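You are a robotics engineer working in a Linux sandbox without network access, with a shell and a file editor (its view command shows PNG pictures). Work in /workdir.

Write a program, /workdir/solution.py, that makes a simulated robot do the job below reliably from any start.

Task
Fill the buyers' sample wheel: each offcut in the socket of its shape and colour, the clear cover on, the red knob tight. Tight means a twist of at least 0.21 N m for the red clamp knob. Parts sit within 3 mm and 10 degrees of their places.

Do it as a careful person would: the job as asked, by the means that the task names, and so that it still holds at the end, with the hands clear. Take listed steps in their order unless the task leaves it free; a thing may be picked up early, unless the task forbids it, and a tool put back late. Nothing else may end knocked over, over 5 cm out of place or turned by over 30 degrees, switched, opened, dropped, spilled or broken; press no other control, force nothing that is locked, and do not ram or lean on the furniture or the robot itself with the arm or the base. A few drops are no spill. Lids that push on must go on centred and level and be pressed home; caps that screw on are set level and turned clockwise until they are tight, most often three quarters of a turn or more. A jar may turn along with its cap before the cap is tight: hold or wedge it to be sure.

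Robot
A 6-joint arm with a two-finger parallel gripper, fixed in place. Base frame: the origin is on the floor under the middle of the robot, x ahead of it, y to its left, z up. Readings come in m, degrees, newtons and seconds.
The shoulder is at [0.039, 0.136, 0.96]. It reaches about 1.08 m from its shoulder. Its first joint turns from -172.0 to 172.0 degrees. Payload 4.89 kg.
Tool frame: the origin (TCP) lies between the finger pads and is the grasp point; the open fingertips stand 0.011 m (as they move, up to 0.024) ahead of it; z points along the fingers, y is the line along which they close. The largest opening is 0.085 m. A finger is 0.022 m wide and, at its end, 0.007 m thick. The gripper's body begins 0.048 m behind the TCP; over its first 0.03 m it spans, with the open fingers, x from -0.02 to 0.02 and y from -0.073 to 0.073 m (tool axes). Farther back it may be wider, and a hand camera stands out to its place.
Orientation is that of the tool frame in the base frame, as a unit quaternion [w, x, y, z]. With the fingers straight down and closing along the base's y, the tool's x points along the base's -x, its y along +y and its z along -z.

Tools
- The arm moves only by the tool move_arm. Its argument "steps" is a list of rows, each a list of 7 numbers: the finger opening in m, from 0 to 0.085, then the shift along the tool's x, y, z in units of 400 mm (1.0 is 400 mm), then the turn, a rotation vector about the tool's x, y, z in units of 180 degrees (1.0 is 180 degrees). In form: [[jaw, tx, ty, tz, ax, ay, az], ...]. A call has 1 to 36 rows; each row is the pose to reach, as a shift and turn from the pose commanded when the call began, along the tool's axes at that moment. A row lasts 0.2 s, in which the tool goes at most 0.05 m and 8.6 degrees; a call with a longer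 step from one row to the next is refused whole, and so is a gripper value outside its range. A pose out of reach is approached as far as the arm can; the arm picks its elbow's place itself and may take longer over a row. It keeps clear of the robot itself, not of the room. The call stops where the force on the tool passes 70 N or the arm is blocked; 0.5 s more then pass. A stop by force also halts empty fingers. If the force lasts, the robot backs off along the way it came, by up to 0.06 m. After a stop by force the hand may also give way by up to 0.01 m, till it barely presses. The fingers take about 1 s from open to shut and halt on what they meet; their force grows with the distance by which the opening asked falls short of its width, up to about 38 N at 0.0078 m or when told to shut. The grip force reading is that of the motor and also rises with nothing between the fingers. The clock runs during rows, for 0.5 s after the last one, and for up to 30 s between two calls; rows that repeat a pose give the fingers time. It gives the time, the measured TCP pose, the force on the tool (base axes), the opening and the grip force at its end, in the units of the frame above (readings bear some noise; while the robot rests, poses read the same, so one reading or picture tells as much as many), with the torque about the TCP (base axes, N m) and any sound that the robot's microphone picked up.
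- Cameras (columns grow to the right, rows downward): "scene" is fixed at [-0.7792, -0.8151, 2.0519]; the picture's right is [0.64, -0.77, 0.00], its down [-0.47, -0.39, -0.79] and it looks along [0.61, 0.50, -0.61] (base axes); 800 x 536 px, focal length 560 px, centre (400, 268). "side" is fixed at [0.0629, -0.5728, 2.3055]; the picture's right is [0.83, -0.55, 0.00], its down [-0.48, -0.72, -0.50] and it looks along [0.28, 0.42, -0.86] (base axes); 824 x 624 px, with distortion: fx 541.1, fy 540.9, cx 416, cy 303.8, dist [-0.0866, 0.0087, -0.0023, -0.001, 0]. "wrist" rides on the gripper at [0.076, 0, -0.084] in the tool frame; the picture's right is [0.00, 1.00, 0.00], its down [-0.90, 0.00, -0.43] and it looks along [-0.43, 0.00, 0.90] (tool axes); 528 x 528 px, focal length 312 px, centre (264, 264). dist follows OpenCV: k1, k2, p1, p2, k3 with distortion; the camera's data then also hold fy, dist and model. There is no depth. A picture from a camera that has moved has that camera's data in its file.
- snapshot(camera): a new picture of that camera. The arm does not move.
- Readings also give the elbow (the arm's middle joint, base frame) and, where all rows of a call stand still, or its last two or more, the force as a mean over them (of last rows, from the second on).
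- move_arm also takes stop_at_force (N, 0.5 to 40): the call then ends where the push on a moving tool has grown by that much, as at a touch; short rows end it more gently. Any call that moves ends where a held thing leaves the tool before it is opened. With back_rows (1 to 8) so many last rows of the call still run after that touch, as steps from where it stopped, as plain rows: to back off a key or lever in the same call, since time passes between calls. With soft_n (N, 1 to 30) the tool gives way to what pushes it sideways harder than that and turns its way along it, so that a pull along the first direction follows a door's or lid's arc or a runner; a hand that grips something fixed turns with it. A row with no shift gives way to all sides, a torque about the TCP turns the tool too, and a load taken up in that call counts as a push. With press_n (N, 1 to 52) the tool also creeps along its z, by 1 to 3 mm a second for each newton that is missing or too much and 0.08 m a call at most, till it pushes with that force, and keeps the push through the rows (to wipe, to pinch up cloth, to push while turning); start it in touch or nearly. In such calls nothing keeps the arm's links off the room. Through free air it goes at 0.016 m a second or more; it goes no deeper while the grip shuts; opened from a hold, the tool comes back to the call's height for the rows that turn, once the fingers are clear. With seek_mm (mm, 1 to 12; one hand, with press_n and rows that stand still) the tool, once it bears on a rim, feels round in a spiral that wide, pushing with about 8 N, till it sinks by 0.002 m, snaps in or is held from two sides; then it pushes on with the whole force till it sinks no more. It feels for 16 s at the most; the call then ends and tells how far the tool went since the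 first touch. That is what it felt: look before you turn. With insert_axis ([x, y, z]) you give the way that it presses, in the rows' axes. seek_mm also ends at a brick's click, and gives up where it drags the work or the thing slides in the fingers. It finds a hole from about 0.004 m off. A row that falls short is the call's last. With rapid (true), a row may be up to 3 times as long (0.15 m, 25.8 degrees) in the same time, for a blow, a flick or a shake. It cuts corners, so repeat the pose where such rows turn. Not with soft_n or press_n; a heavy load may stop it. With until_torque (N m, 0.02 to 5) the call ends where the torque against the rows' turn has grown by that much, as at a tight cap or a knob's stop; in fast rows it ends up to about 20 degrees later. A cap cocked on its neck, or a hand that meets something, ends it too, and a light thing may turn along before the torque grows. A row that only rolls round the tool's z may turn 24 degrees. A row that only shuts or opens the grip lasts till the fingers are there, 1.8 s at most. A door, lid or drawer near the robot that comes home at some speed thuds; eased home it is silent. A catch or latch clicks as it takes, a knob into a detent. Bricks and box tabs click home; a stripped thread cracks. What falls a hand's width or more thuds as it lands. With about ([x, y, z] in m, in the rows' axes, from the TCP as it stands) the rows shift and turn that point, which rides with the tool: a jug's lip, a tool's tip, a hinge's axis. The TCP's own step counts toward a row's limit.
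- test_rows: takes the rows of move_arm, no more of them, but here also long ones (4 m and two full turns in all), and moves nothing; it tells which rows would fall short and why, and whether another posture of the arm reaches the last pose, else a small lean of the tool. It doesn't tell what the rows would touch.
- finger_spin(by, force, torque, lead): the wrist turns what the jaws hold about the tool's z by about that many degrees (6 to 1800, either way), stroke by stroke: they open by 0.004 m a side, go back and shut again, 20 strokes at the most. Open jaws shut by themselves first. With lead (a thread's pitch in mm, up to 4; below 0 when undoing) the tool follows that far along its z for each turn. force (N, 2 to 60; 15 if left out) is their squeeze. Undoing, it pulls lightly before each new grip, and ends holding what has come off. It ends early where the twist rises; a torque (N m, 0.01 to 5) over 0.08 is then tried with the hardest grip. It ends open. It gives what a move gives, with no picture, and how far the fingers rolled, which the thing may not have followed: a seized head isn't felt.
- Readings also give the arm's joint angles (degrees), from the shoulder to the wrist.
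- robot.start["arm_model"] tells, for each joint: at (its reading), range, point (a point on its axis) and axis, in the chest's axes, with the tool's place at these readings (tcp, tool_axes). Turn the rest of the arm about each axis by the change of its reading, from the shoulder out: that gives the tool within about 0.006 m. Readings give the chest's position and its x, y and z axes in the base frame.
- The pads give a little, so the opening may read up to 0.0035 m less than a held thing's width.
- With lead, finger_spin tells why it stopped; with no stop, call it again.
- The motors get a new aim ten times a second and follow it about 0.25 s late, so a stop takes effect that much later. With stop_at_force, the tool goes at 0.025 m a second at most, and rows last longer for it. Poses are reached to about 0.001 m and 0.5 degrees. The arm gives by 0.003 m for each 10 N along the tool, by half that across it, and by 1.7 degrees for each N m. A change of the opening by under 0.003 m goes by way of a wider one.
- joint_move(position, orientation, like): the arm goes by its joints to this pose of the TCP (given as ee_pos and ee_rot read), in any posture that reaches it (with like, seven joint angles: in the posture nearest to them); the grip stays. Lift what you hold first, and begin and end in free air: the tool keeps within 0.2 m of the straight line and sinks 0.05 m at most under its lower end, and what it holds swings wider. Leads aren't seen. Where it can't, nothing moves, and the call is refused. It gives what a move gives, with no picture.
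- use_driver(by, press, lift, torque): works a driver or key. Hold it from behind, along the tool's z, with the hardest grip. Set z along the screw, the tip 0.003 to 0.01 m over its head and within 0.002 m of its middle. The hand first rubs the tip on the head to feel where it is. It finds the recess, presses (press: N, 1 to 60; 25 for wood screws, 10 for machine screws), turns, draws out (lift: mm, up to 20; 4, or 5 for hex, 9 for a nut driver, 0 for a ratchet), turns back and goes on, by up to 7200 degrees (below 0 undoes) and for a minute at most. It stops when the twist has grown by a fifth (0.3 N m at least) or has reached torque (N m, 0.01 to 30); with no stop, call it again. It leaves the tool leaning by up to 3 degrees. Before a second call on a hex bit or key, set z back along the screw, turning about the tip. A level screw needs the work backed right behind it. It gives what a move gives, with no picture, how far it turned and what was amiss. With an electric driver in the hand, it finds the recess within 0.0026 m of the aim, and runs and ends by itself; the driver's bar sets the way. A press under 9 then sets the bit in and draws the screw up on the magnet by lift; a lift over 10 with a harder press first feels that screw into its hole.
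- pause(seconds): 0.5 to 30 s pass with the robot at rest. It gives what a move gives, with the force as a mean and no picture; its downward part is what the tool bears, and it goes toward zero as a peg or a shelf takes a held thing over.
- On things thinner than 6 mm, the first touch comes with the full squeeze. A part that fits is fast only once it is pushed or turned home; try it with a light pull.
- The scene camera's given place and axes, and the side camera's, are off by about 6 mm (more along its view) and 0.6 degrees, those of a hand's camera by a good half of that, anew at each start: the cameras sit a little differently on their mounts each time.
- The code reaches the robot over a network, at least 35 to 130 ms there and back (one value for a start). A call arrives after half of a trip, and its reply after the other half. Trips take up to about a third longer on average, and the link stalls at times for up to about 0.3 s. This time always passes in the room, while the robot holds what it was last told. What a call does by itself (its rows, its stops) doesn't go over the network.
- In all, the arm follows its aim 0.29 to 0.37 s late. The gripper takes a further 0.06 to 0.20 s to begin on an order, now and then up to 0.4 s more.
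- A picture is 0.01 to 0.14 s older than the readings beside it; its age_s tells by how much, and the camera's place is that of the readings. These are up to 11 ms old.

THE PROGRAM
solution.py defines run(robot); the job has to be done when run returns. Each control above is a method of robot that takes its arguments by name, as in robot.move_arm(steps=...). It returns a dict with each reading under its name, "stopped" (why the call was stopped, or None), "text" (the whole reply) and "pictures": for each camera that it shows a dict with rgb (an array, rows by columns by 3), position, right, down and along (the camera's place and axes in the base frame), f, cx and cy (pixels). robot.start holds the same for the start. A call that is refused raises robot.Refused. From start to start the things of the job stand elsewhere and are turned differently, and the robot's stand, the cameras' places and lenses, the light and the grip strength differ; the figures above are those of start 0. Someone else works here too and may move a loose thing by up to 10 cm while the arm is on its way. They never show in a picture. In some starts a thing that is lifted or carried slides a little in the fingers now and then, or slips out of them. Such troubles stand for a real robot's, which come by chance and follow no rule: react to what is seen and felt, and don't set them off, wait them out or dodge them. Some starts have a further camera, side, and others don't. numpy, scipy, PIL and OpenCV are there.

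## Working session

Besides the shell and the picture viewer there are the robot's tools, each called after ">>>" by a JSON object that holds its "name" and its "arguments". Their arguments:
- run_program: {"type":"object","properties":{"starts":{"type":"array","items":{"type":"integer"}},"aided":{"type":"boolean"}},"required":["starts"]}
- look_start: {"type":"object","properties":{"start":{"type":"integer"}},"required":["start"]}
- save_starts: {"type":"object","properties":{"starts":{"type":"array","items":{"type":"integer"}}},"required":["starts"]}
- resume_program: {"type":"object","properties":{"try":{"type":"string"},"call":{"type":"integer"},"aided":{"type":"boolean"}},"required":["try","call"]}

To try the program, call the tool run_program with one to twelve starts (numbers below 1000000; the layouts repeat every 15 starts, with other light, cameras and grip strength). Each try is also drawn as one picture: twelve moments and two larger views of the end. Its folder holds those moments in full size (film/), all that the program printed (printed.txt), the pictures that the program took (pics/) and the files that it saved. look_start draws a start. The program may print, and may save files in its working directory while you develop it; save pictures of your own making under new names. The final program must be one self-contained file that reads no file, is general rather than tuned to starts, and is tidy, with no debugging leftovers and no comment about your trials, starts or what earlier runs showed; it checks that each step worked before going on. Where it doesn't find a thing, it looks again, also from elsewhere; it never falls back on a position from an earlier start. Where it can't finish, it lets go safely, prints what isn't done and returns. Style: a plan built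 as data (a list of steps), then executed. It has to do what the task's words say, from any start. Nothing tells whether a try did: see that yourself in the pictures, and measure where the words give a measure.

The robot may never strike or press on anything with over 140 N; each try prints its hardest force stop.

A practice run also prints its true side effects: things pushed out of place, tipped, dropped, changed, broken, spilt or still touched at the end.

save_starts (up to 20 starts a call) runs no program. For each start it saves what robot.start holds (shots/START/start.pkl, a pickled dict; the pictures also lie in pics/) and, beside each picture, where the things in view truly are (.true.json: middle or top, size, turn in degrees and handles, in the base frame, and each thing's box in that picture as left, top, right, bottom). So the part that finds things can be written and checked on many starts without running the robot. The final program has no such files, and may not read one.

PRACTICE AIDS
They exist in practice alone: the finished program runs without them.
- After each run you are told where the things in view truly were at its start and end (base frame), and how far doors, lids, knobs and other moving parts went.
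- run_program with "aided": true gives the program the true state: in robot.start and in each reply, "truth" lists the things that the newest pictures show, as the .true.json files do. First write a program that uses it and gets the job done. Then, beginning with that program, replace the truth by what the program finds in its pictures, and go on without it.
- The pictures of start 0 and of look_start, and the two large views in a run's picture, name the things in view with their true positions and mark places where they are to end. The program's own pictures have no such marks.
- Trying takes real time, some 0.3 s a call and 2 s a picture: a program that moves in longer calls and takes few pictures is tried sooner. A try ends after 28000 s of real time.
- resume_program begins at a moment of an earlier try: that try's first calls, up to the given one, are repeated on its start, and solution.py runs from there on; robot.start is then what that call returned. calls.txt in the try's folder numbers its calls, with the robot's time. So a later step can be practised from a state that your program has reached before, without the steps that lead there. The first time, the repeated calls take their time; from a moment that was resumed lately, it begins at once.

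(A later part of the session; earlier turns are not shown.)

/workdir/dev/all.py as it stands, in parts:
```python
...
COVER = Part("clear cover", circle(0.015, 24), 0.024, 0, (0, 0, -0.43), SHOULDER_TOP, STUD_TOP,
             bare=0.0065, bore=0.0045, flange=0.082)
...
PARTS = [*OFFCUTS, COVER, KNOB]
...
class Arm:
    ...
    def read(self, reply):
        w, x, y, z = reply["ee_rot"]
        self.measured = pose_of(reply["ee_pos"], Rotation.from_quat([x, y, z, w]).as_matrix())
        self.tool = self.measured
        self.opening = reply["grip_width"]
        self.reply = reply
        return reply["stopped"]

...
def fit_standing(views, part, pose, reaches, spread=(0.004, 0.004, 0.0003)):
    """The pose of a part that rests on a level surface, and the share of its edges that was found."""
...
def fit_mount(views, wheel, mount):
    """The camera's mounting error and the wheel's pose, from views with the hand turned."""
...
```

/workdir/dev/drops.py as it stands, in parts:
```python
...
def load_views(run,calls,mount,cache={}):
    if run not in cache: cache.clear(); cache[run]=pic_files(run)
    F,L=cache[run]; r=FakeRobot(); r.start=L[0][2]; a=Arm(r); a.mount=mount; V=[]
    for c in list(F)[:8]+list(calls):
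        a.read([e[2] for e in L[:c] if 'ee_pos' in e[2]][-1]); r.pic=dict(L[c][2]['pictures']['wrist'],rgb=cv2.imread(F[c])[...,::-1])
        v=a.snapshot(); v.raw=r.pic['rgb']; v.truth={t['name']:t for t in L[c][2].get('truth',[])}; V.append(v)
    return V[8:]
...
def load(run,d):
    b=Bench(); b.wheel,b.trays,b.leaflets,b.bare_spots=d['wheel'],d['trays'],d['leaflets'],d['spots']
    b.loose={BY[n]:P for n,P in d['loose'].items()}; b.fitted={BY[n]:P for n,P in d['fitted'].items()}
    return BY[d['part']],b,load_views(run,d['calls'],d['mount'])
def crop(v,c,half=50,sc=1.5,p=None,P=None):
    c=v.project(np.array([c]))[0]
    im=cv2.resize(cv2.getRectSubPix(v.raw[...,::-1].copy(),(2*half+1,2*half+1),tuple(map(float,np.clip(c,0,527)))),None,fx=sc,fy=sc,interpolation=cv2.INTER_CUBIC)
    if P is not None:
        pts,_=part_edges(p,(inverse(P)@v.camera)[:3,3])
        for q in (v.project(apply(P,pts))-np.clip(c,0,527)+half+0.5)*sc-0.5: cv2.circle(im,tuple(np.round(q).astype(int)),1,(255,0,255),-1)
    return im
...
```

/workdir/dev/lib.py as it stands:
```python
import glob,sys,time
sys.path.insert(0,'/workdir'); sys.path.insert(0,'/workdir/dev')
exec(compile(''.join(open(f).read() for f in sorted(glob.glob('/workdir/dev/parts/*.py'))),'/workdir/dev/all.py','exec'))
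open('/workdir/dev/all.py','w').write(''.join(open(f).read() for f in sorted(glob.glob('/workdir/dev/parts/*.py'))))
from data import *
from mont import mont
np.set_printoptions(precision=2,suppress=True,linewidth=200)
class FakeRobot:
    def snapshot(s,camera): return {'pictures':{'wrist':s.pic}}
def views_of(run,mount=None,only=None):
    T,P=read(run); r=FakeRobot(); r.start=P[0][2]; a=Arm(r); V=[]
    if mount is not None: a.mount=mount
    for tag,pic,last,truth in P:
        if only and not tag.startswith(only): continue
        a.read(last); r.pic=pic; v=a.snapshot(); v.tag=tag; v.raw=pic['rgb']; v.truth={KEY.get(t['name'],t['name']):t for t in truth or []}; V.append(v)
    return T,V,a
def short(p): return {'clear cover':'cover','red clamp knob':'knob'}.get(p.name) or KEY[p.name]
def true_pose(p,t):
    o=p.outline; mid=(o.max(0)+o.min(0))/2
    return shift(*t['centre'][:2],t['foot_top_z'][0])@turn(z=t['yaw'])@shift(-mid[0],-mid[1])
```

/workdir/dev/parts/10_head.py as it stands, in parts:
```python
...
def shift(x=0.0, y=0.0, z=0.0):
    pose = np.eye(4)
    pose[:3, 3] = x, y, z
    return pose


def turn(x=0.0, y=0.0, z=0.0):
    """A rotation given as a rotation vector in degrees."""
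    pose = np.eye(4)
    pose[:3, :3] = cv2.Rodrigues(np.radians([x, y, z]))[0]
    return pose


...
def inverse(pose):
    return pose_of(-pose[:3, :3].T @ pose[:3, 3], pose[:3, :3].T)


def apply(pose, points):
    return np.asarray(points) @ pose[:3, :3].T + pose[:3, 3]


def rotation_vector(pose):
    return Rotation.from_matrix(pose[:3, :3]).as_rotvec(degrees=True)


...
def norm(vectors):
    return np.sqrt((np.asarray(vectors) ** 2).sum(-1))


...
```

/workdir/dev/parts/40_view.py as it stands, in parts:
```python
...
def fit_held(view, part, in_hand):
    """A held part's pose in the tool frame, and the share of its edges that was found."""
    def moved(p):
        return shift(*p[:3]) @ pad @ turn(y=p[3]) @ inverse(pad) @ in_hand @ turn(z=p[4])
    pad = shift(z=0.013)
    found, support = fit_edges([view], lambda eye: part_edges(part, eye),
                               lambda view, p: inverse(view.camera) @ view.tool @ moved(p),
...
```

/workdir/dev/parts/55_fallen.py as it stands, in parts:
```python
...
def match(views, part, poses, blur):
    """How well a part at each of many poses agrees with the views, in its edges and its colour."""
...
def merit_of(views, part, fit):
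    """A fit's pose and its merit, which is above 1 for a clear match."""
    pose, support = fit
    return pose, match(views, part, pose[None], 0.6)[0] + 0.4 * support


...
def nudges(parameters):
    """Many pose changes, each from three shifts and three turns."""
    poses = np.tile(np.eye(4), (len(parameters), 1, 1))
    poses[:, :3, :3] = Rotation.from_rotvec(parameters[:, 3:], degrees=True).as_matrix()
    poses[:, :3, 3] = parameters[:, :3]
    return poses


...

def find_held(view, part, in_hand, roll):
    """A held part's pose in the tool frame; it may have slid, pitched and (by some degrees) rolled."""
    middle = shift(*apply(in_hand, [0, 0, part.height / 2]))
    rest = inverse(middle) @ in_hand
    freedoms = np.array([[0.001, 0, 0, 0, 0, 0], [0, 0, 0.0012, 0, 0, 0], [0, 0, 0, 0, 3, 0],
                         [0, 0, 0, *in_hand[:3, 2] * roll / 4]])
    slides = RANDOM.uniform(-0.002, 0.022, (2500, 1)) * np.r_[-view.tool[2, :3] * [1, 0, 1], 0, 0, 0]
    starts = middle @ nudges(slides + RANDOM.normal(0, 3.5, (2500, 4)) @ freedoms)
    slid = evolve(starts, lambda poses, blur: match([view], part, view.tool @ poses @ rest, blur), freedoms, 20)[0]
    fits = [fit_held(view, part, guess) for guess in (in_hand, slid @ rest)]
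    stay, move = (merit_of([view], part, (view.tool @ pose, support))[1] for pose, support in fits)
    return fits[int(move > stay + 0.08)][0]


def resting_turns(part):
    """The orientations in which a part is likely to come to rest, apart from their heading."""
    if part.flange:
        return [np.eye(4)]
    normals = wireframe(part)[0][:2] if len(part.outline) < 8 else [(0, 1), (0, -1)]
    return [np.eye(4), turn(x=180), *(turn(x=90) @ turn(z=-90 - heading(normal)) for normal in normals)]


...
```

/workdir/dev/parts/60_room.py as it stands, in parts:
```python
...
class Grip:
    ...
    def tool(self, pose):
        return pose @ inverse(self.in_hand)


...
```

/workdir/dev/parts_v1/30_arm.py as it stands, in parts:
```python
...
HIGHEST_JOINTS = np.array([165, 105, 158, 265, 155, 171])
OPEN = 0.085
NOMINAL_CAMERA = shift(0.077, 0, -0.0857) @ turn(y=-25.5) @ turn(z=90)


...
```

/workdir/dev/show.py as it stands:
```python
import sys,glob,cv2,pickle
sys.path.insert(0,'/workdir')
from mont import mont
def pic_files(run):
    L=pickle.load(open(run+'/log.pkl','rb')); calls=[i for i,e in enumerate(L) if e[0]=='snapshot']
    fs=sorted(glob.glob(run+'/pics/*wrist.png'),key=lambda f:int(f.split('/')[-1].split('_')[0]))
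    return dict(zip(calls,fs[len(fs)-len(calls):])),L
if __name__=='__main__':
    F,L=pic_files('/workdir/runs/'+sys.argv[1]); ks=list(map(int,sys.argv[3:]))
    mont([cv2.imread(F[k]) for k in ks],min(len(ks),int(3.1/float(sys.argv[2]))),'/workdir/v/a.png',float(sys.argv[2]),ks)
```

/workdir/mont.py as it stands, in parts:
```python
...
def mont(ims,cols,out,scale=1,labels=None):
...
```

```bash
cd /workdir && cat > dev/held.py <<'E'
"""in-hand dataset: sequences of views per grip, from aided runs"""
from drops import *
import re
def mount_of(run):
    t=open(run+'/trace.txt').read(); m=re.findall(r'fit_mount sup \S+ mount \[(.*?)\] rv\[(.*?)\] wheel \[(.*?)\] rv\[(.*?)\]',t)[-1]
    return [np.array(x.split(),float) for x in m]
def calib(run):
    F,L=pic_files(run); a,b,c,d=mount_of(run); V=load_views(run,list(F)[8:12],np.eye(4))
    mount,wheel,s=fit_mount(V,shift(*c/1e3)@turn(*d),np.eye(4)); return mount,wheel
def seqs(run):
    F,L=pic_files(run); out=[]; cur=None; last=None
    for i,(n,k,r) in enumerate(L):
        if 'ee_pos' in r:
            last=r
            if n=='move_arm' and k['steps'][0][0]>0.004: cur=None
        if n=='snapshot' and last['finger_force']>15 and last['grip_width']>0.005:
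            T=[t for t in r.get('truth',[]) if 'wheel' not in t['name']]
            if not T: continue
            t=min(T,key=lambda t:norm(np.array(t['centre'])-last['ee_pos']))
            if norm(np.array(t['centre'])-last['ee_pos'])>0.06: continue
            if cur is None: cur=dict(name=t['name'],calls=[],truth=[]); out.append(cur)
            cur['calls'].append(i); cur['truth'].append(t)
    return out
def part_of(name): return [p for p in PARTS if name.startswith(p.name)][0]
if __name__=='__main__':
    D=[]
    for run in sorted(glob.glob('/workdir/runs/009*')+glob.glob('/workdir/runs/010*')+glob.glob('/workdir/runs/012*')):
        mount,wheel=calib(run)
        for s in seqs(run):
            p=part_of(s['name']); t=s['truth'][0]
            if t['tilt']>3 or len(s['calls'])<2: continue
            V=load_views(run,s['calls'],mount)
            P=true_pose(p,t)
            if p is COVER: P=shift(*t['centre'][:2],t['foot_top_z'][0])
            P,sup=fit_standing(V[:1],p,P,(4,3,2,1.5))
            ih=inverse(V[0].tool)@P
            mids=[apply(inverse(v.tool),t['centre'])*1e3 for v,t in zip(V,s['truth'])]
            D.append(dict(run=run,part=p.name,calls=s['calls'],mount=mount,wheel=wheel,ih=ih,mids=mids,tilts=[t['tilt'] for t in s['truth']],z=[t['foot_top_z'][0] for t in s['truth']]))
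            d=np.array(mids)-mids[0]
            if np.abs(d).max()>1.5 or sup<0.5: print(len(D)-1,run[-7:],p.name[:6],'sup %.2f'%sup,s['calls'],d[:,[0,2]].round(1).tolist(),D[-1]['tilts'])
    pickle.dump(D,open('/workdir/dev/held.pkl','wb')); print(len(D))
E
export OMP_NUM_THREADS=1 OPENBLAS_NUM_THREADS=1; cd dev && time python held.py
```

```text
33 start33 cast i sup 0.93 [134, 137, 139] [[0.0, 0.0], [0.2, 2.9], [0.4, 2.4]] [0, 0, 0]
36 start33 zinc t sup 0.55 [194, 197, 199, 209] [[0.0, 0.0], [-0.5, 3.7], [-1.0, 3.5], [-0.1, 3.8]] [0, 0, 0, 1]
39 start33 red cl sup 0.47 [263, 266, 268] [[0.0, 0.0], [-0.0, 0.1], [0.3, -0.1]] [0, 1, 1]
48 start34 zinc t sup 0.44 [198, 201, 203] [[0.0, 0.0], [-0.1, 0.1], [-0.4, -0.2]] [0, 0, 0]
54 start35 rusty  sup 0.74 [94, 97, 99] [[0.0, 0.0], [-0.4, 2.1], [-0.9, 1.8]] [0, 1, 1]
63 start36 alumin sup 0.81 [54, 57, 59, 69] [[0.0, 0.0], [0.3, 20.4], [0.7, 19.8], [1.5, 17.6]] [0, 8, 6, 5]
67 start36 nylon  sup 0.67 [143, 146, 148] [[0.0, 0.0], [0.5, 2.4], [0.5, 2.1]] [0, 1, 0]
70 start36 bakeli sup 0.84 [203, 206, 208, 218] [[0.0, 0.0], [-0.5, 2.6], [0.1, 2.5], [-0.0, 3.4]] [0, 0, 0, 0]
82 start46 copper sup 0.78 [34, 37, 39, 41, 44, 46, 48, 50, 52, 54, 56, 58] [[0.0, 0.0], [0.1, -0.7], [0.5, -0.2], [-0.1, -0.0], [-0.2, -0.3], [-0.5, 0.0], [-0.3, -1.2], [0.5, -1.4], [0.3, -1.4], [0.4, -1.7], [-0.4, -2.0], [-0.1, -2.0]] [0, 0, 0, 0, 4, 0, 6, 4, 5, 4, 5, 5]
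98
real	0m48.272s
user	0m41.154s
sys	0m1.287s
```

```bash
cd /workdir && python - <<'E'
import re
s=open('dev/parts/55_fallen.py').read()
a=s.index('def find_held'); b=s.index('def resting_turns')
s=s[:a]+'''def find_held(view, part, in_hand, rolls):
    """A held part's pose in the tool frame; it may have slid down, pitched about the pads, or rolled."""
    slides, pitches = np.array(list(product(np.arange(-0.003, 0.023, 0.0007), range(-30, 31, 2)))).T
    moves = nudges(np.c_[np.outer(slides, -view.tool[2, :3] * [1, 0, 1]), np.outer(pitches, [0, 1, 0])])
    poses = np.vstack([PAD @ moves @ inverse(PAD) @ in_hand @ turn(z=roll) for roll in rolls])
    doubts = np.tile(0.06 + 0.008 * np.abs(pitches), len(rolls))
    best = np.argsort(doubts - match([view], part, view.tool @ poses, 0.6))[:4]
    fits = [(fit_held(view, part, guess), doubt) for guess, doubt in [(in_hand, 0), *zip(poses[best], doubts[best])]]
    merits = [merit_of([view], part, (view.tool @ pose, support))[1] - doubt for (pose, support), doubt in fits]
    return fits[np.argmax(merits)][0][0]


'''+s[b:]
open('dev/parts/55_fallen.py','w').write(s)
s=open('dev/parts/40_view.py').read()
s=s.replace('''        return shift(*p[:3]) @ pad @ turn(y=p[3]) @ inverse(pad) @ in_hand @ turn(z=p[4])
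    pad = shift(z=0.013)
''','''        return shift(*p[:3]) @ PAD @ turn(y=p[3]) @ inverse(PAD) @ in_hand @ turn(z=p[4])
''')
open('dev/parts/40_view.py','w').write(s)
s=open('dev/parts/30_arm.py').read()
s=s.replace('''OPEN = 0.085
''','''OPEN = 0.085
PAD = shift(z=0.013)                    # about where the pads pinch a part, in the tool frame
''')
open('dev/parts/30_arm.py','w').write(s)
E
cat > dev/t25.py <<'E'
from held import *
import multiprocessing as mp
cv2.setNumThreads(1)
D=pickle.load(open('/workdir/dev/held.pkl','rb'))
def mid(p): o=p.outline; return [*(o.max(0)+o.min(0))/2,p.height/2]
def one(k):
    d=D[k]; p=BY[d['part']]; V=load_views(d['run'],d['calls'],d['mount']); ih0=fit_held(V[0],p,d['ih'])[0]; ih=ih0; out=[]; rng=np.random.default_rng(k)
    for j,v in enumerate(V[1:],1):
        t0=time.process_time(); ih=find_held(v,p,ih,[0]); t0=time.process_time()-t0
        true=d['mids'][j]-d['mids'][0]; est=(apply(ih,mid(p))-apply(ih0,mid(p)))*1e3
        pitch=rotation_vector(ih@inverse(ih0))[1]
        # simulated: prior is wrong by a slide
        s=rng.choice([rng.uniform(1.5,5),rng.uniform(5,20)])*1e-3; th=rng.normal(0,4)*(s>0.005)
        prior=inverse(PAD@shift(*s*-v.tool[2,:3]*[1,0,1])@turn(y=th)@inverse(PAD))@ih
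        e=(find_held(v,p,prior,[0])-ih)[:3,3]*1e3
        out.append((k,j,d['calls'][j],p.name[:6],d['z'][j],est-true,pitch,d['tilts'][j],s*1e3,th,e,t0))
    return out
if __name__=='__main__':
    R=sum(mp.Pool(2).map(one,range(len(D))),[])
    for r in R:
        bad=np.abs(r[5]).max()>1.5 or abs(abs(r[6])-r[7])>2.5; bad2=np.abs(r[10]).max()>1.2
        if bad or bad2: print('REAL' if bad else '    ','SIM' if bad2 else '   ','%d %d #%d %s z %.3f err %s pitch %.1f/%d | s %.1f th %.1f e %s'%r[:-1])
    print(len(R),np.mean([r[-1] for r in R]))
E
export OMP_NUM_THREADS=1 OPENBLAS_NUM_THREADS=1; cd dev && time python t25.py
```

```text
     SIM 1 2 #59 alumin z 0.769 err [ 0.43  0.55 -0.95] pitch 0.0/0 | s 2.6 th -0.0 e [ 2.68 -0.01  0.41]
     SIM 3 2 #199 rusty  z 0.771 err [-0.04  0.28  0.59] pitch -2.0/0 | s 11.5 th -8.1 e [ 1.48 -0.02  0.46]
     SIM 4 2 #219 nylon  z 0.769 err [ 0.66  0.29 -0.08] pitch 0.0/0 | s 10.6 th -2.5 e [ 0.73  0.03 -1.64]
     SIM 8 2 #301 zinc t z 0.770 err [0.22 1.14 0.45] pitch -0.1/0 | s 4.5 th -0.0 e [ 1.27  0.02 -3.26]
REAL SIM 9 1 #319 clear  z 0.848 err [ 0.45  0.16 -1.65] pitch -4.0/0 | s 4.5 th 0.0 e [-0.33 -0.07 -2.66]
REAL SIM 9 2 #321 clear  z 0.836 err [-0.23  0.84 -1.59] pitch -4.0/1 | s 18.7 th 1.7 e [ 1.03 -0.05 -1.93]
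     SIM 22 2 #139 cast i z 0.771 err [ 0.12  0.25 -0.03] pitch 0.0/0 | s 3.1 th 0.0 e [ 1.04  0.02 -1.23]
REAL     24 1 #177 bakeli z 0.806 err [-0.07  0.04  2.09] pitch 0.0/0 | s 11.1 th -0.7 e [ 0.44 -0.07 -0.72]
REAL SIM 24 2 #179 bakeli z 0.770 err [ 0.48 -0.41  1.61] pitch 0.0/0 | s 13.5 th 2.4 e [-0.67 -0.01 -1.88]
REAL     25 1 #197 zinc t z 0.806 err [-0.05 -0.   -2.02] pitch 2.0/1 | s 2.1 th -0.0 e [ 0.09 -0.02 -0.15]
REAL SIM 25 2 #199 zinc t z 0.770 err [ 0.93  0.48 -1.72] pitch 2.0/0 | s 1.5 th 0.0 e [ 0.21 -0.   -1.41]
     SIM 31 1 #97 rusty  z 0.808 err [-0.25 -0.12 -0.19] pitch 0.0/1 | s 6.0 th -3.9 e [1.67 0.02 0.06]
     SIM 31 2 #99 rusty  z 0.771 err [0.45 0.05 0.32] pitch 0.0/1 | s 5.6 th 3.1 e [-1.21  0.03 -0.22]
     SIM 34 1 #157 lead h z 0.806 err [-0.61 -0.18 -0.35] pitch 0.0/0 | s 1.5 th 0.0 e [ 0.21 -0.01 -1.46]
     SIM 35 2 #179 bakeli z 0.770 err [0.45 0.08 0.17] pitch -0.0/0 | s 5.0 th -5.7 e [2.39 0.01 0.31]
     SIM 40 2 #39 copper z 0.770 err [ 0.51 -0.55 -0.34] pitch -0.0/0 | s 18.8 th -1.6 e [0.11 0.01 1.91]
REAL     42 2 #79 brass  z 0.771 err [1.53 1.09 0.19] pitch -0.0/1 | s 19.6 th 0.5 e [ 0.    0.02 -0.22]
REAL SIM 48 1 #201 zinc t z 0.806 err [ 0.84  1.02 -2.28] pitch 0.0/0 | s 13.9 th 5.6 e [-0.51  0.02 -4.47]
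REAL SIM 48 2 #203 zinc t z 0.770 err [ 1.33  1.07 -1.95] pitch 0.0/0 | s 17.9 th 3.4 e [ 0.29 -0.01 -1.99]
     SIM 52 2 #59 alumin z 0.770 err [ 0.86  0.09 -0.15] pitch 0.1/0 | s 19.5 th 0.8 e [ 0.32  0.02 -1.39]
     SIM 57 2 #160 lead h z 0.771 err [-0.96  0.    0.38] pitch -0.0/0 | s 7.3 th -4.7 e [ 1.73 -0.    2.87]
     SIM 58 2 #180 bakeli z 0.770 err [ 0.02  0.05 -0.11] pitch 0.0/0 | s 4.5 th 0.0 e [-0.17  0.03  1.58]
REAL SIM 59 1 #198 zinc t z 0.805 err [ 0.71  0.87 -2.27] pitch 2.0/0 | s 17.4 th -0.1 e [-0.38  0.05 -1.45]
REAL     59 2 #200 zinc t z 0.770 err [ 0.96  0.15 -2.53] pitch 2.0/1 | s 2.2 th -0.0 e [ 0.52  0.08 -0.83]
     SIM 62 2 #39 copper z 0.770 err [ 0.75 -0.32  0.63] pitch 0.0/1 | s 18.9 th -1.0 e [0.3  0.03 1.22]
REAL     63 1 #57 alumin z 0.785 err [-1.16  0.08  2.23] pitch -6.0/8 | s 19.9 th -0.3 e [-0.27  0.02  0.83]
REAL     63 2 #59 alumin z 0.752 err [-13.34   0.83   6.96] pitch -29.9/6 | s 2.2 th 0.0 e [ 0.25 -0.   -0.23]
REAL     63 3 #69 alumin z 0.776 err [-15.01   1.11   7.22] pitch -31.9/5 | s 2.5 th 0.0 e [ 0.4   0.02 -0.49]
     SIM 65 1 #106 brass  z 0.807 err [ 0.26 -0.33  1.  ] pitch -2.0/0 | s 1.7 th 0.0 e [ 0.21 -0.02 -1.61]
     SIM 70 3 #218 bakeli z 0.790 err [ 0.48 -0.16 -0.24] pitch -0.0/0 | s 1.5 th 0.0 e [-1.22 -0.03  0.47]
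     SIM 72 1 #255 zinc t z 0.806 err [ 0.24  0.33 -0.3 ] pitch -0.0/0 | s 4.4 th -0.0 e [ 0.9   0.01 -1.93]
REAL     72 2 #257 zinc t z 0.770 err [ 1.21  0.26 -2.62] pitch 2.0/0 | s 4.0 th 0.0 e [0.1  0.04 0.02]
     SIM 79 2 #120 nylon  z 0.770 err [-0.06  0.7  -0.62] pitch 2.0/0 | s 6.9 th -7.3 e [4.06 0.02 1.4 ]
REAL     82 3 #41 copper z 0.771 err [ 0.76 -0.07  1.03] pitch 7.9/0 | s 19.3 th -0.9 e [-0.18 -0.04 -0.54]
REAL     82 5 #46 copper z 0.766 err [ 0.73  0.11 -0.25] pitch 7.9/0 | s 1.9 th 0.0 e [-0.02 -0.01  0.01]
REAL     82 6 #48 copper z 0.765 err [ 0.99  0.14 -0.68] pitch 11.9/6 | s 11.1 th -6.3 e [1.09 0.   0.21]
REAL     82 7 #50 copper z 0.765 err [ 0.1  -0.33 -0.52] pitch 11.9/4 | s 8.9 th 2.7 e [-0.82 -0.03  0.1 ]
REAL     82 8 #52 copper z 0.765 err [ 0.18 -0.41 -0.47] pitch 11.9/5 | s 15.8 th -1.1 e [0.33 0.03 0.53]
REAL     82 9 #54 copper z 0.765 err [0.79 0.55 0.18] pitch 17.9/4 | s 2.9 th 0.0 e [0.01 0.03 0.36]
REAL     82 10 #56 copper z 0.835 err [ 0.55  0.05 -1.08] pitch 11.9/5 | s 1.6 th -0.0 e [-0.16  0.04  0.24]
REAL     82 11 #58 copper z 0.808 err [ 0.09 -0.72 -1.11] pitch 11.9/5 | s 7.4 th -4.3 e [0.02 0.02 0.03]
REAL     83 4 #86 copper z 0.766 err [0.27 0.02 0.96] pitch 4.0/1 | s 15.4 th -2.1 e [ 0.71 -0.03  1.04]
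     SIM 83 5 #88 copper z 0.752 err [-0.44  0.05 -0.58] pitch 0.0/0 | s 11.4 th 0.4 e [-1.09 -0.03 -4.66]
REAL     84 3 #108 alumin z 0.774 err [ 1.28  0.42 -1.11] pitch 0.1/18 | s 2.5 th 0.0 e [-0.01  0.    0.07]
REAL     85 4 #161 alumin z 0.765 err [-0.33  0.93 -0.55] pitch 0.1/4 | s 6.2 th 7.5 e [ 0.12 -0.   -0.14]
REAL     85 5 #163 alumin z 0.752 err [-2.74  0.61 15.2 ] pitch -29.9/3 | s 8.1 th -4.4 e [-0.69  0.02 -0.94]
REAL     86 1 #179 brass  z 0.818 err [-1.41  0.03 -0.67] pitch -4.0/0 | s 3.7 th 0.0 e [-0.42 -0.    0.26]
REAL SIM 86 2 #181 brass  z 0.780 err [-1.75  0.14 -0.4 ] pitch -4.0/14 | s 16.9 th 1.6 e [-4.95 -0.01  4.12]
REAL SIM 86 3 #183 brass  z 0.763 err [-11.15  -0.14   8.7 ] pitch -6.0/13 | s 11.1 th -0.5 e [ 7.74 -0.03 -8.1 ]
REAL SIM 86 4 #186 brass  z 0.763 err [-10.49  -0.34   9.19] pitch -6.0/13 | s 2.5 th 0.0 e [ 1.57 -0.06 -1.86]
REAL SIM 86 5 #188 brass  z 0.761 err [-10.97   0.16   8.39] pitch -6.0/15 | s 4.9 th -0.0 e [ 3.23  0.03 -3.57]
REAL SIM 86 6 #190 brass  z 0.760 err [-8.48 -0.18  6.86] pitch -6.0/14 | s 17.2 th 0.4 e [ 2.62 -0.06 -2.28]
REAL SIM 87 2 #217 rusty  z 0.776 err [ 0.17 -0.09 -0.09] pitch -0.0/12 | s 3.0 th 0.0 e [ 1.44  0.02 -2.55]
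REAL SIM 87 3 #219 rusty  z 0.771 err [ 0.46 -0.47 -0.19] pitch -0.1/12 | s 16.0 th -3.3 e [ 0.84  0.02 -1.88]
REAL SIM 87 4 #222 rusty  z 0.762 err [ 0.23 -0.68  0.19] pitch -0.1/12 | s 1.5 th 0.0 e [ 0.71  0.02 -1.3 ]
     SIM 88 3 #308 cast i z 0.770 err [0.27 0.11 0.45] pitch 0.1/1 | s 8.1 th -6.0 e [2.7  0.13 5.14]
REAL     90 4 #44 copper z 0.766 err [-0.82  0.33  0.1 ] pitch -0.0/4 | s 4.4 th 0.0 e [ 0.68 -0.05  0.41]
REAL     90 5 #46 copper z 0.752 err [-1.06  0.26 -2.21] pitch -0.1/0 | s 9.1 th -3.2 e [-0.23 -0.01 -0.26]
REAL SIM 91 3 #66 alumin z 0.775 err [-0.56  0.32 -0.48] pitch 0.0/27 | s 4.6 th 0.0 e [-1.22  0.01  1.72]
REAL SIM 91 4 #69 alumin z 0.755 err [-0.6  -0.16  0.17] pitch 0.0/28 | s 18.3 th 5.6 e [-0.81 -0.02  1.44]
     SIM 93 3 #111 rusty  z 0.770 err [ 0.37 -0.69 -0.28] pitch 0.0/0 | s 16.5 th 6.9 e [-1.28 -0.02 -1.31]
REAL     94 1 #172 nylon  z 0.817 err [ 0.54 -0.08 -1.59] pitch 0.0/0 | s 2.3 th 0.0 e [ 0.27  0.01 -0.36]
REAL     94 2 #174 nylon  z 0.778 err [ 1.15 -0.02 -1.64] pitch 0.0/0 | s 8.9 th 2.1 e [-0.59  0.   -0.01]
REAL     94 3 #176 nylon  z 0.769 err [ 0.87 -0.97 -1.7 ] pitch 0.0/0 | s 4.6 th -0.0 e [ 0.01 -0.04  0.07]
     SIM 97 4 #315 bakeli z 0.764 err [ 0.24 -0.3   0.33] pitch 0.1/1 | s 11.1 th -6.9 e [1.89 0.02 1.09]
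REAL SIM 97 5 #317 bakeli z 0.752 err [-1.53 -0.16 -0.83] pitch -13.9/1 | s 19.2 th -0.5 e [ 1.44 -0.02  4.02]
237 0.10576290660759505
real	0m40.968s
user	1m11.129s
sys	0m1.773s
```

```bash
cd /workdir && cat > dev/t26.py <<'E'
from held import *
D=pickle.load(open('/workdir/dev/held.pkl','rb'))
ims=[];lab=[]
for a in sys.argv[1:]:
    k,*js=map(int,a.split(',')); d=D[k]; p=BY[d['part']]; V=load_views(d['run'],d['calls'],d['mount']); ih=fit_held(V[0],p,d['ih'])[0]
    for j in js:
        v=V[j]; c=apply(v.tool@ih,[0,0,p.height*0.55])
        ims.append(crop(v,c,62,2.05,p,v.tool@ih if j==js[0] else None)); lab.append('%d,%d %s'%(k,j,short(p)[:4]))
mont(ims,6,'/workdir/v/a.png',1,lab)
E
cd dev && python t26.py 48,0,0,1,2 59,0,1 82,0,1,2,3,5,9 86,0,1,2,3 63,0,1 63,0,2 85,0,3,5 9,0
```

```text
(no output)
```

View /workdir/v/a.png

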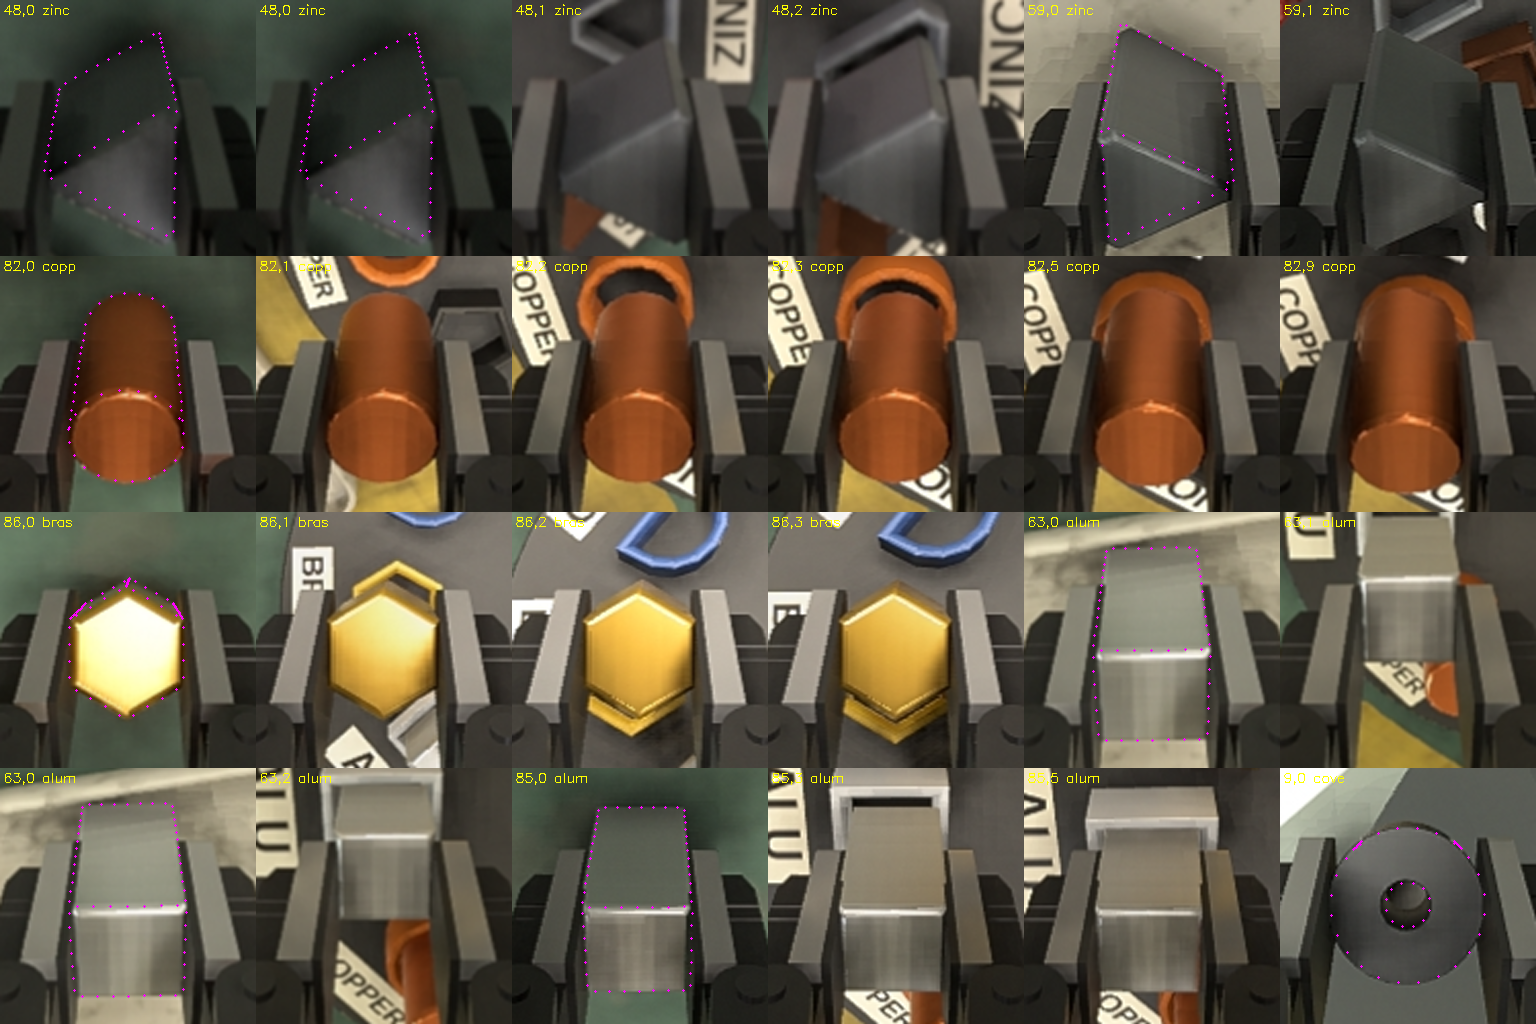

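```bash
cd /workdir && python - <<'E'
s=open('dev/parts/55_fallen.py').read()
a=s.index('def find_held'); b=s.index('def resting_turns')
s=s[:a]+'''def find_held(view, part, in_hand, pitches=(0,), rolls=(0,)):
    """A held part's pose in the tool frame; it may have slid down, pitched about the pads, or rolled."""
    slides, pitches = np.array(list(product(np.arange(-0.003, 0.023, 0.0007), pitches))).T
    moves = nudges(np.c_[np.outer(slides, -view.tool[2, :3] * [1, 0, 1]), np.outer(pitches, [0, 1, 0])])
    poses = np.vstack([PAD @ moves @ inverse(PAD) @ in_hand @ turn(z=roll) for roll in rolls])
    doubts = np.tile(0.08 + 0.01 * np.abs(pitches), len(rolls))
    best = np.argsort(doubts - match([view], part, view.tool @ poses, 0.6))[:4]
    fits = [(fit_held(view, part, guess), doubt) for guess, doubt in [(in_hand, 0), *zip(poses[best], doubts[best])]]
    merits = [merit_of([view], part, (view.tool @ pose, support))[1] - doubt for (pose, support), doubt in fits]
    return fits[np.argmax(merits)][0][0]


'''+s[b:]
open('dev/parts/55_fallen.py','w').write(s)
E
cd dev; sed -i 's/find_held(v,p,ih,\[0\])/find_held(v,p,ih)/; s/find_held(v,p,prior,\[0\])/find_held(v,p,prior)/; s/th=rng.normal(0,4)\*(s>0.005)/th=0/; s/bad=np.abs(r\[5\]).max()>1.5 or abs(abs(r\[6\])-r\[7\])>2.5/bad=np.abs(r[5]).max()>1.5/' t25.py; export OMP_NUM_THREADS=1 OPENBLAS_NUM_THREADS=1; time python t25.py
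```

```text
     SIM 3 1 #197 rusty  z 0.806 err [0.43 0.13 0.15] pitch -0.0/0 | s 1.8 th 0.0 e [ 0.66 -0.01 -1.71]
     SIM 8 1 #299 zinc t z 0.806 err [-0.29  1.32  0.32] pitch 0.0/0 | s 2.6 th 0.0 e [-0.09  0.   -2.7 ]
     SIM 9 1 #319 clear  z 0.848 err [0.12 0.2  0.03] pitch -0.0/0 | s 4.5 th 0.0 e [ 1.02  0.02 -1.69]
     SIM 14 2 #101 rusty  z 0.770 err [-0.08 -0.02 -0.38] pitch -0.0/0 | s 14.6 th 0.0 e [ 1.22  0.05 -1.99]
     SIM 25 1 #197 zinc t z 0.806 err [-0.17 -0.   -0.22] pitch 0.0/1 | s 2.1 th 0.0 e [ 0.24  0.01 -2.01]
     SIM 25 2 #199 zinc t z 0.770 err [0.77 0.45 0.09] pitch -0.0/0 | s 2.8 th 0.0 e [-0.16  0.   -2.85]
     SIM 27 2 #239 red cl z 0.835 err [ 0.54 -0.67  0.33] pitch 0.0/0 | s 2.6 th 0.0 e [ 0.51 -0.02 -1.28]
     SIM 34 1 #157 lead h z 0.806 err [-0.61 -0.18 -0.35] pitch 0.0/0 | s 1.5 th 0.0 e [ 0.21 -0.01 -1.46]
REAL SIM 36 1 #197 zinc t z 0.802 err [ 0.65 -0.32  1.71] pitch -0.0/0 | s 2.1 th 0.0 e [-0.12  0.05 -3.08]
REAL SIM 36 2 #199 zinc t z 0.768 err [ 1.38 -0.38  1.94] pitch -0.0/0 | s 15.2 th 0.0 e [-0.29  0.05 -2.92]
REAL     42 2 #79 brass  z 0.771 err [1.53 1.09 0.19] pitch -0.0/1 | s 6.4 th 0.0 e [ 0.25  0.01 -0.24]
     SIM 47 2 #183 bakeli z 0.769 err [ 0.25 -0.23 -0.34] pitch 0.0/0 | s 1.9 th 0.0 e [0.21 0.01 1.48]
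REAL     48 1 #201 zinc t z 0.806 err [ 0.84  1.02 -2.28] pitch 0.0/0 | s 13.9 th 0.0 e [ 0.31 -0.02 -0.07]
REAL     48 2 #203 zinc t z 0.770 err [ 1.33  1.07 -1.95] pitch 0.0/0 | s 14.8 th 0.0 e [ 0.23  0.   -0.95]
REAL     54 1 #97 rusty  z 0.806 err [ 0.59  0.27 -2.04] pitch 0.0/1 | s 12.8 th 0.0 e [0.03 0.04 0.37]
     SIM 54 2 #99 rusty  z 0.768 err [1.24 0.22 0.2 ] pitch 0.1/1 | s 3.5 th 0.0 e [ 0.01 -0.   -3.53]
     SIM 59 1 #198 zinc t z 0.805 err [ 0.2   0.91 -0.12] pitch 0.0/0 | s 17.4 th 0.0 e [ 0.05  0.01 -2.88]
     SIM 61 2 #240 red cl z 0.836 err [-0.45 -0.05 -0.64] pitch 0.0/0 | s 11.5 th 0.0 e [-0.37 -0.04  1.54]
     SIM 62 2 #39 copper z 0.770 err [ 0.75 -0.32  0.63] pitch 0.0/1 | s 15.4 th 0.0 e [0.18 0.03 1.22]
REAL SIM 63 1 #57 alumin z 0.785 err [-0.26  0.02  2.46] pitch 0.0/8 | s 19.9 th 0.0 e [ 0.24 -0.01  1.66]
REAL     63 2 #59 alumin z 0.752 err [-0.84  0.73  3.01] pitch -0.0/6 | s 3.3 th 0.0 e [-0.37 -0.06  0.66]
REAL     63 3 #69 alumin z 0.776 err [-2.08  0.93  3.6 ] pitch -0.0/5 | s 2.1 th 0.0 e [-0.38 -0.05  0.42]
     SIM 65 1 #106 brass  z 0.807 err [ 0.07 -0.31  0.38] pitch 0.0/0 | s 1.7 th 0.0 e [-0.17 -0.02  1.59]
REAL     67 1 #146 nylon  z 0.803 err [-0.35 -0.3  -1.9 ] pitch 0.0/1 | s 3.0 th 0.0 e [0.16 0.02 0.4 ]
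REAL     67 2 #148 nylon  z 0.768 err [-0.02 -0.38 -1.51] pitch 0.0/0 | s 14.0 th 0.0 e [-0.08 -0.04  0.53]
     SIM 72 2 #257 zinc t z 0.770 err [ 0.7   0.25 -0.14] pitch -0.0/0 | s 1.9 th 0.0 e [ 0.1   0.   -1.88]
     SIM 79 2 #120 nylon  z 0.770 err [-0.17  0.66  0.11] pitch -0.0/0 | s 6.3 th 0.0 e [ 0.35  0.03 -1.5 ]
     SIM 81 1 #158 lead h z 0.807 err [ 0.53 -0.3  -0.14] pitch 0.0/0 | s 8.2 th 0.0 e [ 0.11 -0.   -1.35]
     SIM 82 5 #46 copper z 0.766 err [ 0.36  0.29 -0.03] pitch -0.0/0 | s 10.4 th 0.0 e [-0.06  0.03 -1.46]
REAL     82 6 #48 copper z 0.765 err [ 1.25  0.36 13.56] pitch -0.0/6 | s 6.6 th 0.0 e [-0.05  0.07 -0.46]
REAL SIM 82 7 #50 copper z 0.765 err [ 0.44 -0.08 13.73] pitch -0.0/4 | s 16.4 th 0.0 e [ -1.38  -0.01 -16.33]
REAL SIM 82 8 #52 copper z 0.765 err [ 0.6  -0.11 13.82] pitch -0.0/5 | s 3.6 th 0.0 e [ 0.01  0.05 -3.54]
REAL     82 9 #54 copper z 0.765 err [ 0.42  0.88 14.1 ] pitch -0.0/4 | s 11.9 th 0.0 e [-0.06  0.   -0.17]
REAL SIM 82 10 #56 copper z 0.835 err [ 1.34  0.34 14.35] pitch -0.0/5 | s 3.3 th 0.0 e [0.11 0.01 2.1 ]
REAL SIM 82 11 #58 copper z 0.808 err [ 1.09 -0.47 14.35] pitch -0.0/5 | s 15.8 th 0.0 e [ -3.49  -0.   -14.15]
     SIM 83 5 #88 copper z 0.752 err [-0.19  0.02  0.14] pitch -0.1/0 | s 13.5 th 0.0 e [-0.51 -0.04 -5.96]
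     SIM 86 2 #181 brass  z 0.780 err [-0.75  0.22  0.23] pitch -0.0/14 | s 10.5 th 0.0 e [-3.67 -0.05  3.98]
REAL SIM 86 3 #183 brass  z 0.763 err [-4.94 -0.08  3.66] pitch 0.0/13 | s 4.3 th 0.0 e [-7.86 -0.    9.36]
REAL SIM 86 4 #186 brass  z 0.763 err [-4.49 -0.32  4.1 ] pitch 0.0/13 | s 2.9 th 0.0 e [ 1.67 -0.   -2.25]
REAL SIM 86 5 #188 brass  z 0.761 err [-5.15  0.16  3.27] pitch 0.1/15 | s 2.0 th 0.0 e [ 1.8  -0.03 -1.39]
REAL SIM 86 6 #190 brass  z 0.760 err [-4.   -0.26  3.48] pitch 0.1/14 | s 2.8 th 0.0 e [-1.11 -0.06  1.39]
     SIM 87 2 #217 rusty  z 0.776 err [ 0.17 -0.09 -0.09] pitch -0.0/12 | s 3.2 th 0.0 e [ 1.5   0.02 -2.72]
     SIM 87 3 #219 rusty  z 0.771 err [ 0.46 -0.47 -0.19] pitch -0.1/12 | s 13.1 th 0.0 e [ 0.66  0.01 -1.2 ]
REAL     90 5 #46 copper z 0.752 err [-1.06  0.26 -2.21] pitch -0.1/0 | s 2.0 th 0.0 e [ 0.02  0.04 -0.04]
     SIM 91 3 #66 alumin z 0.775 err [-0.56  0.32 -0.48] pitch 0.0/27 | s 9.3 th 0.0 e [-0.97  0.01  1.37]
     SIM 93 3 #111 rusty  z 0.770 err [ 0.37 -0.69 -0.28] pitch 0.0/0 | s 1.7 th 0.0 e [ 0.1  -0.   -1.68]
REAL     94 1 #172 nylon  z 0.817 err [ 0.54 -0.08 -1.59] pitch 0.0/0 | s 2.3 th 0.0 e [ 0.27  0.01 -0.36]
REAL     94 2 #174 nylon  z 0.778 err [ 1.15 -0.02 -1.64] pitch 0.0/0 | s 9.9 th 0.0 e [ 0.18 -0.   -0.28]
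REAL     94 3 #176 nylon  z 0.769 err [ 0.87 -0.97 -1.7 ] pitch 0.0/0 | s 2.4 th 0.0 e [ 0.31 -0.01 -0.44]
     SIM 97 5 #317 bakeli z 0.752 err [ 0.37 -0.18 -0.41] pitch 0.1/1 | s 4.8 th 0.0 e [-0.04  0.02 -4.81]
237 0.09152219825316453
real	0m42.411s
user	1m5.188s
sys	0m1.641s
```

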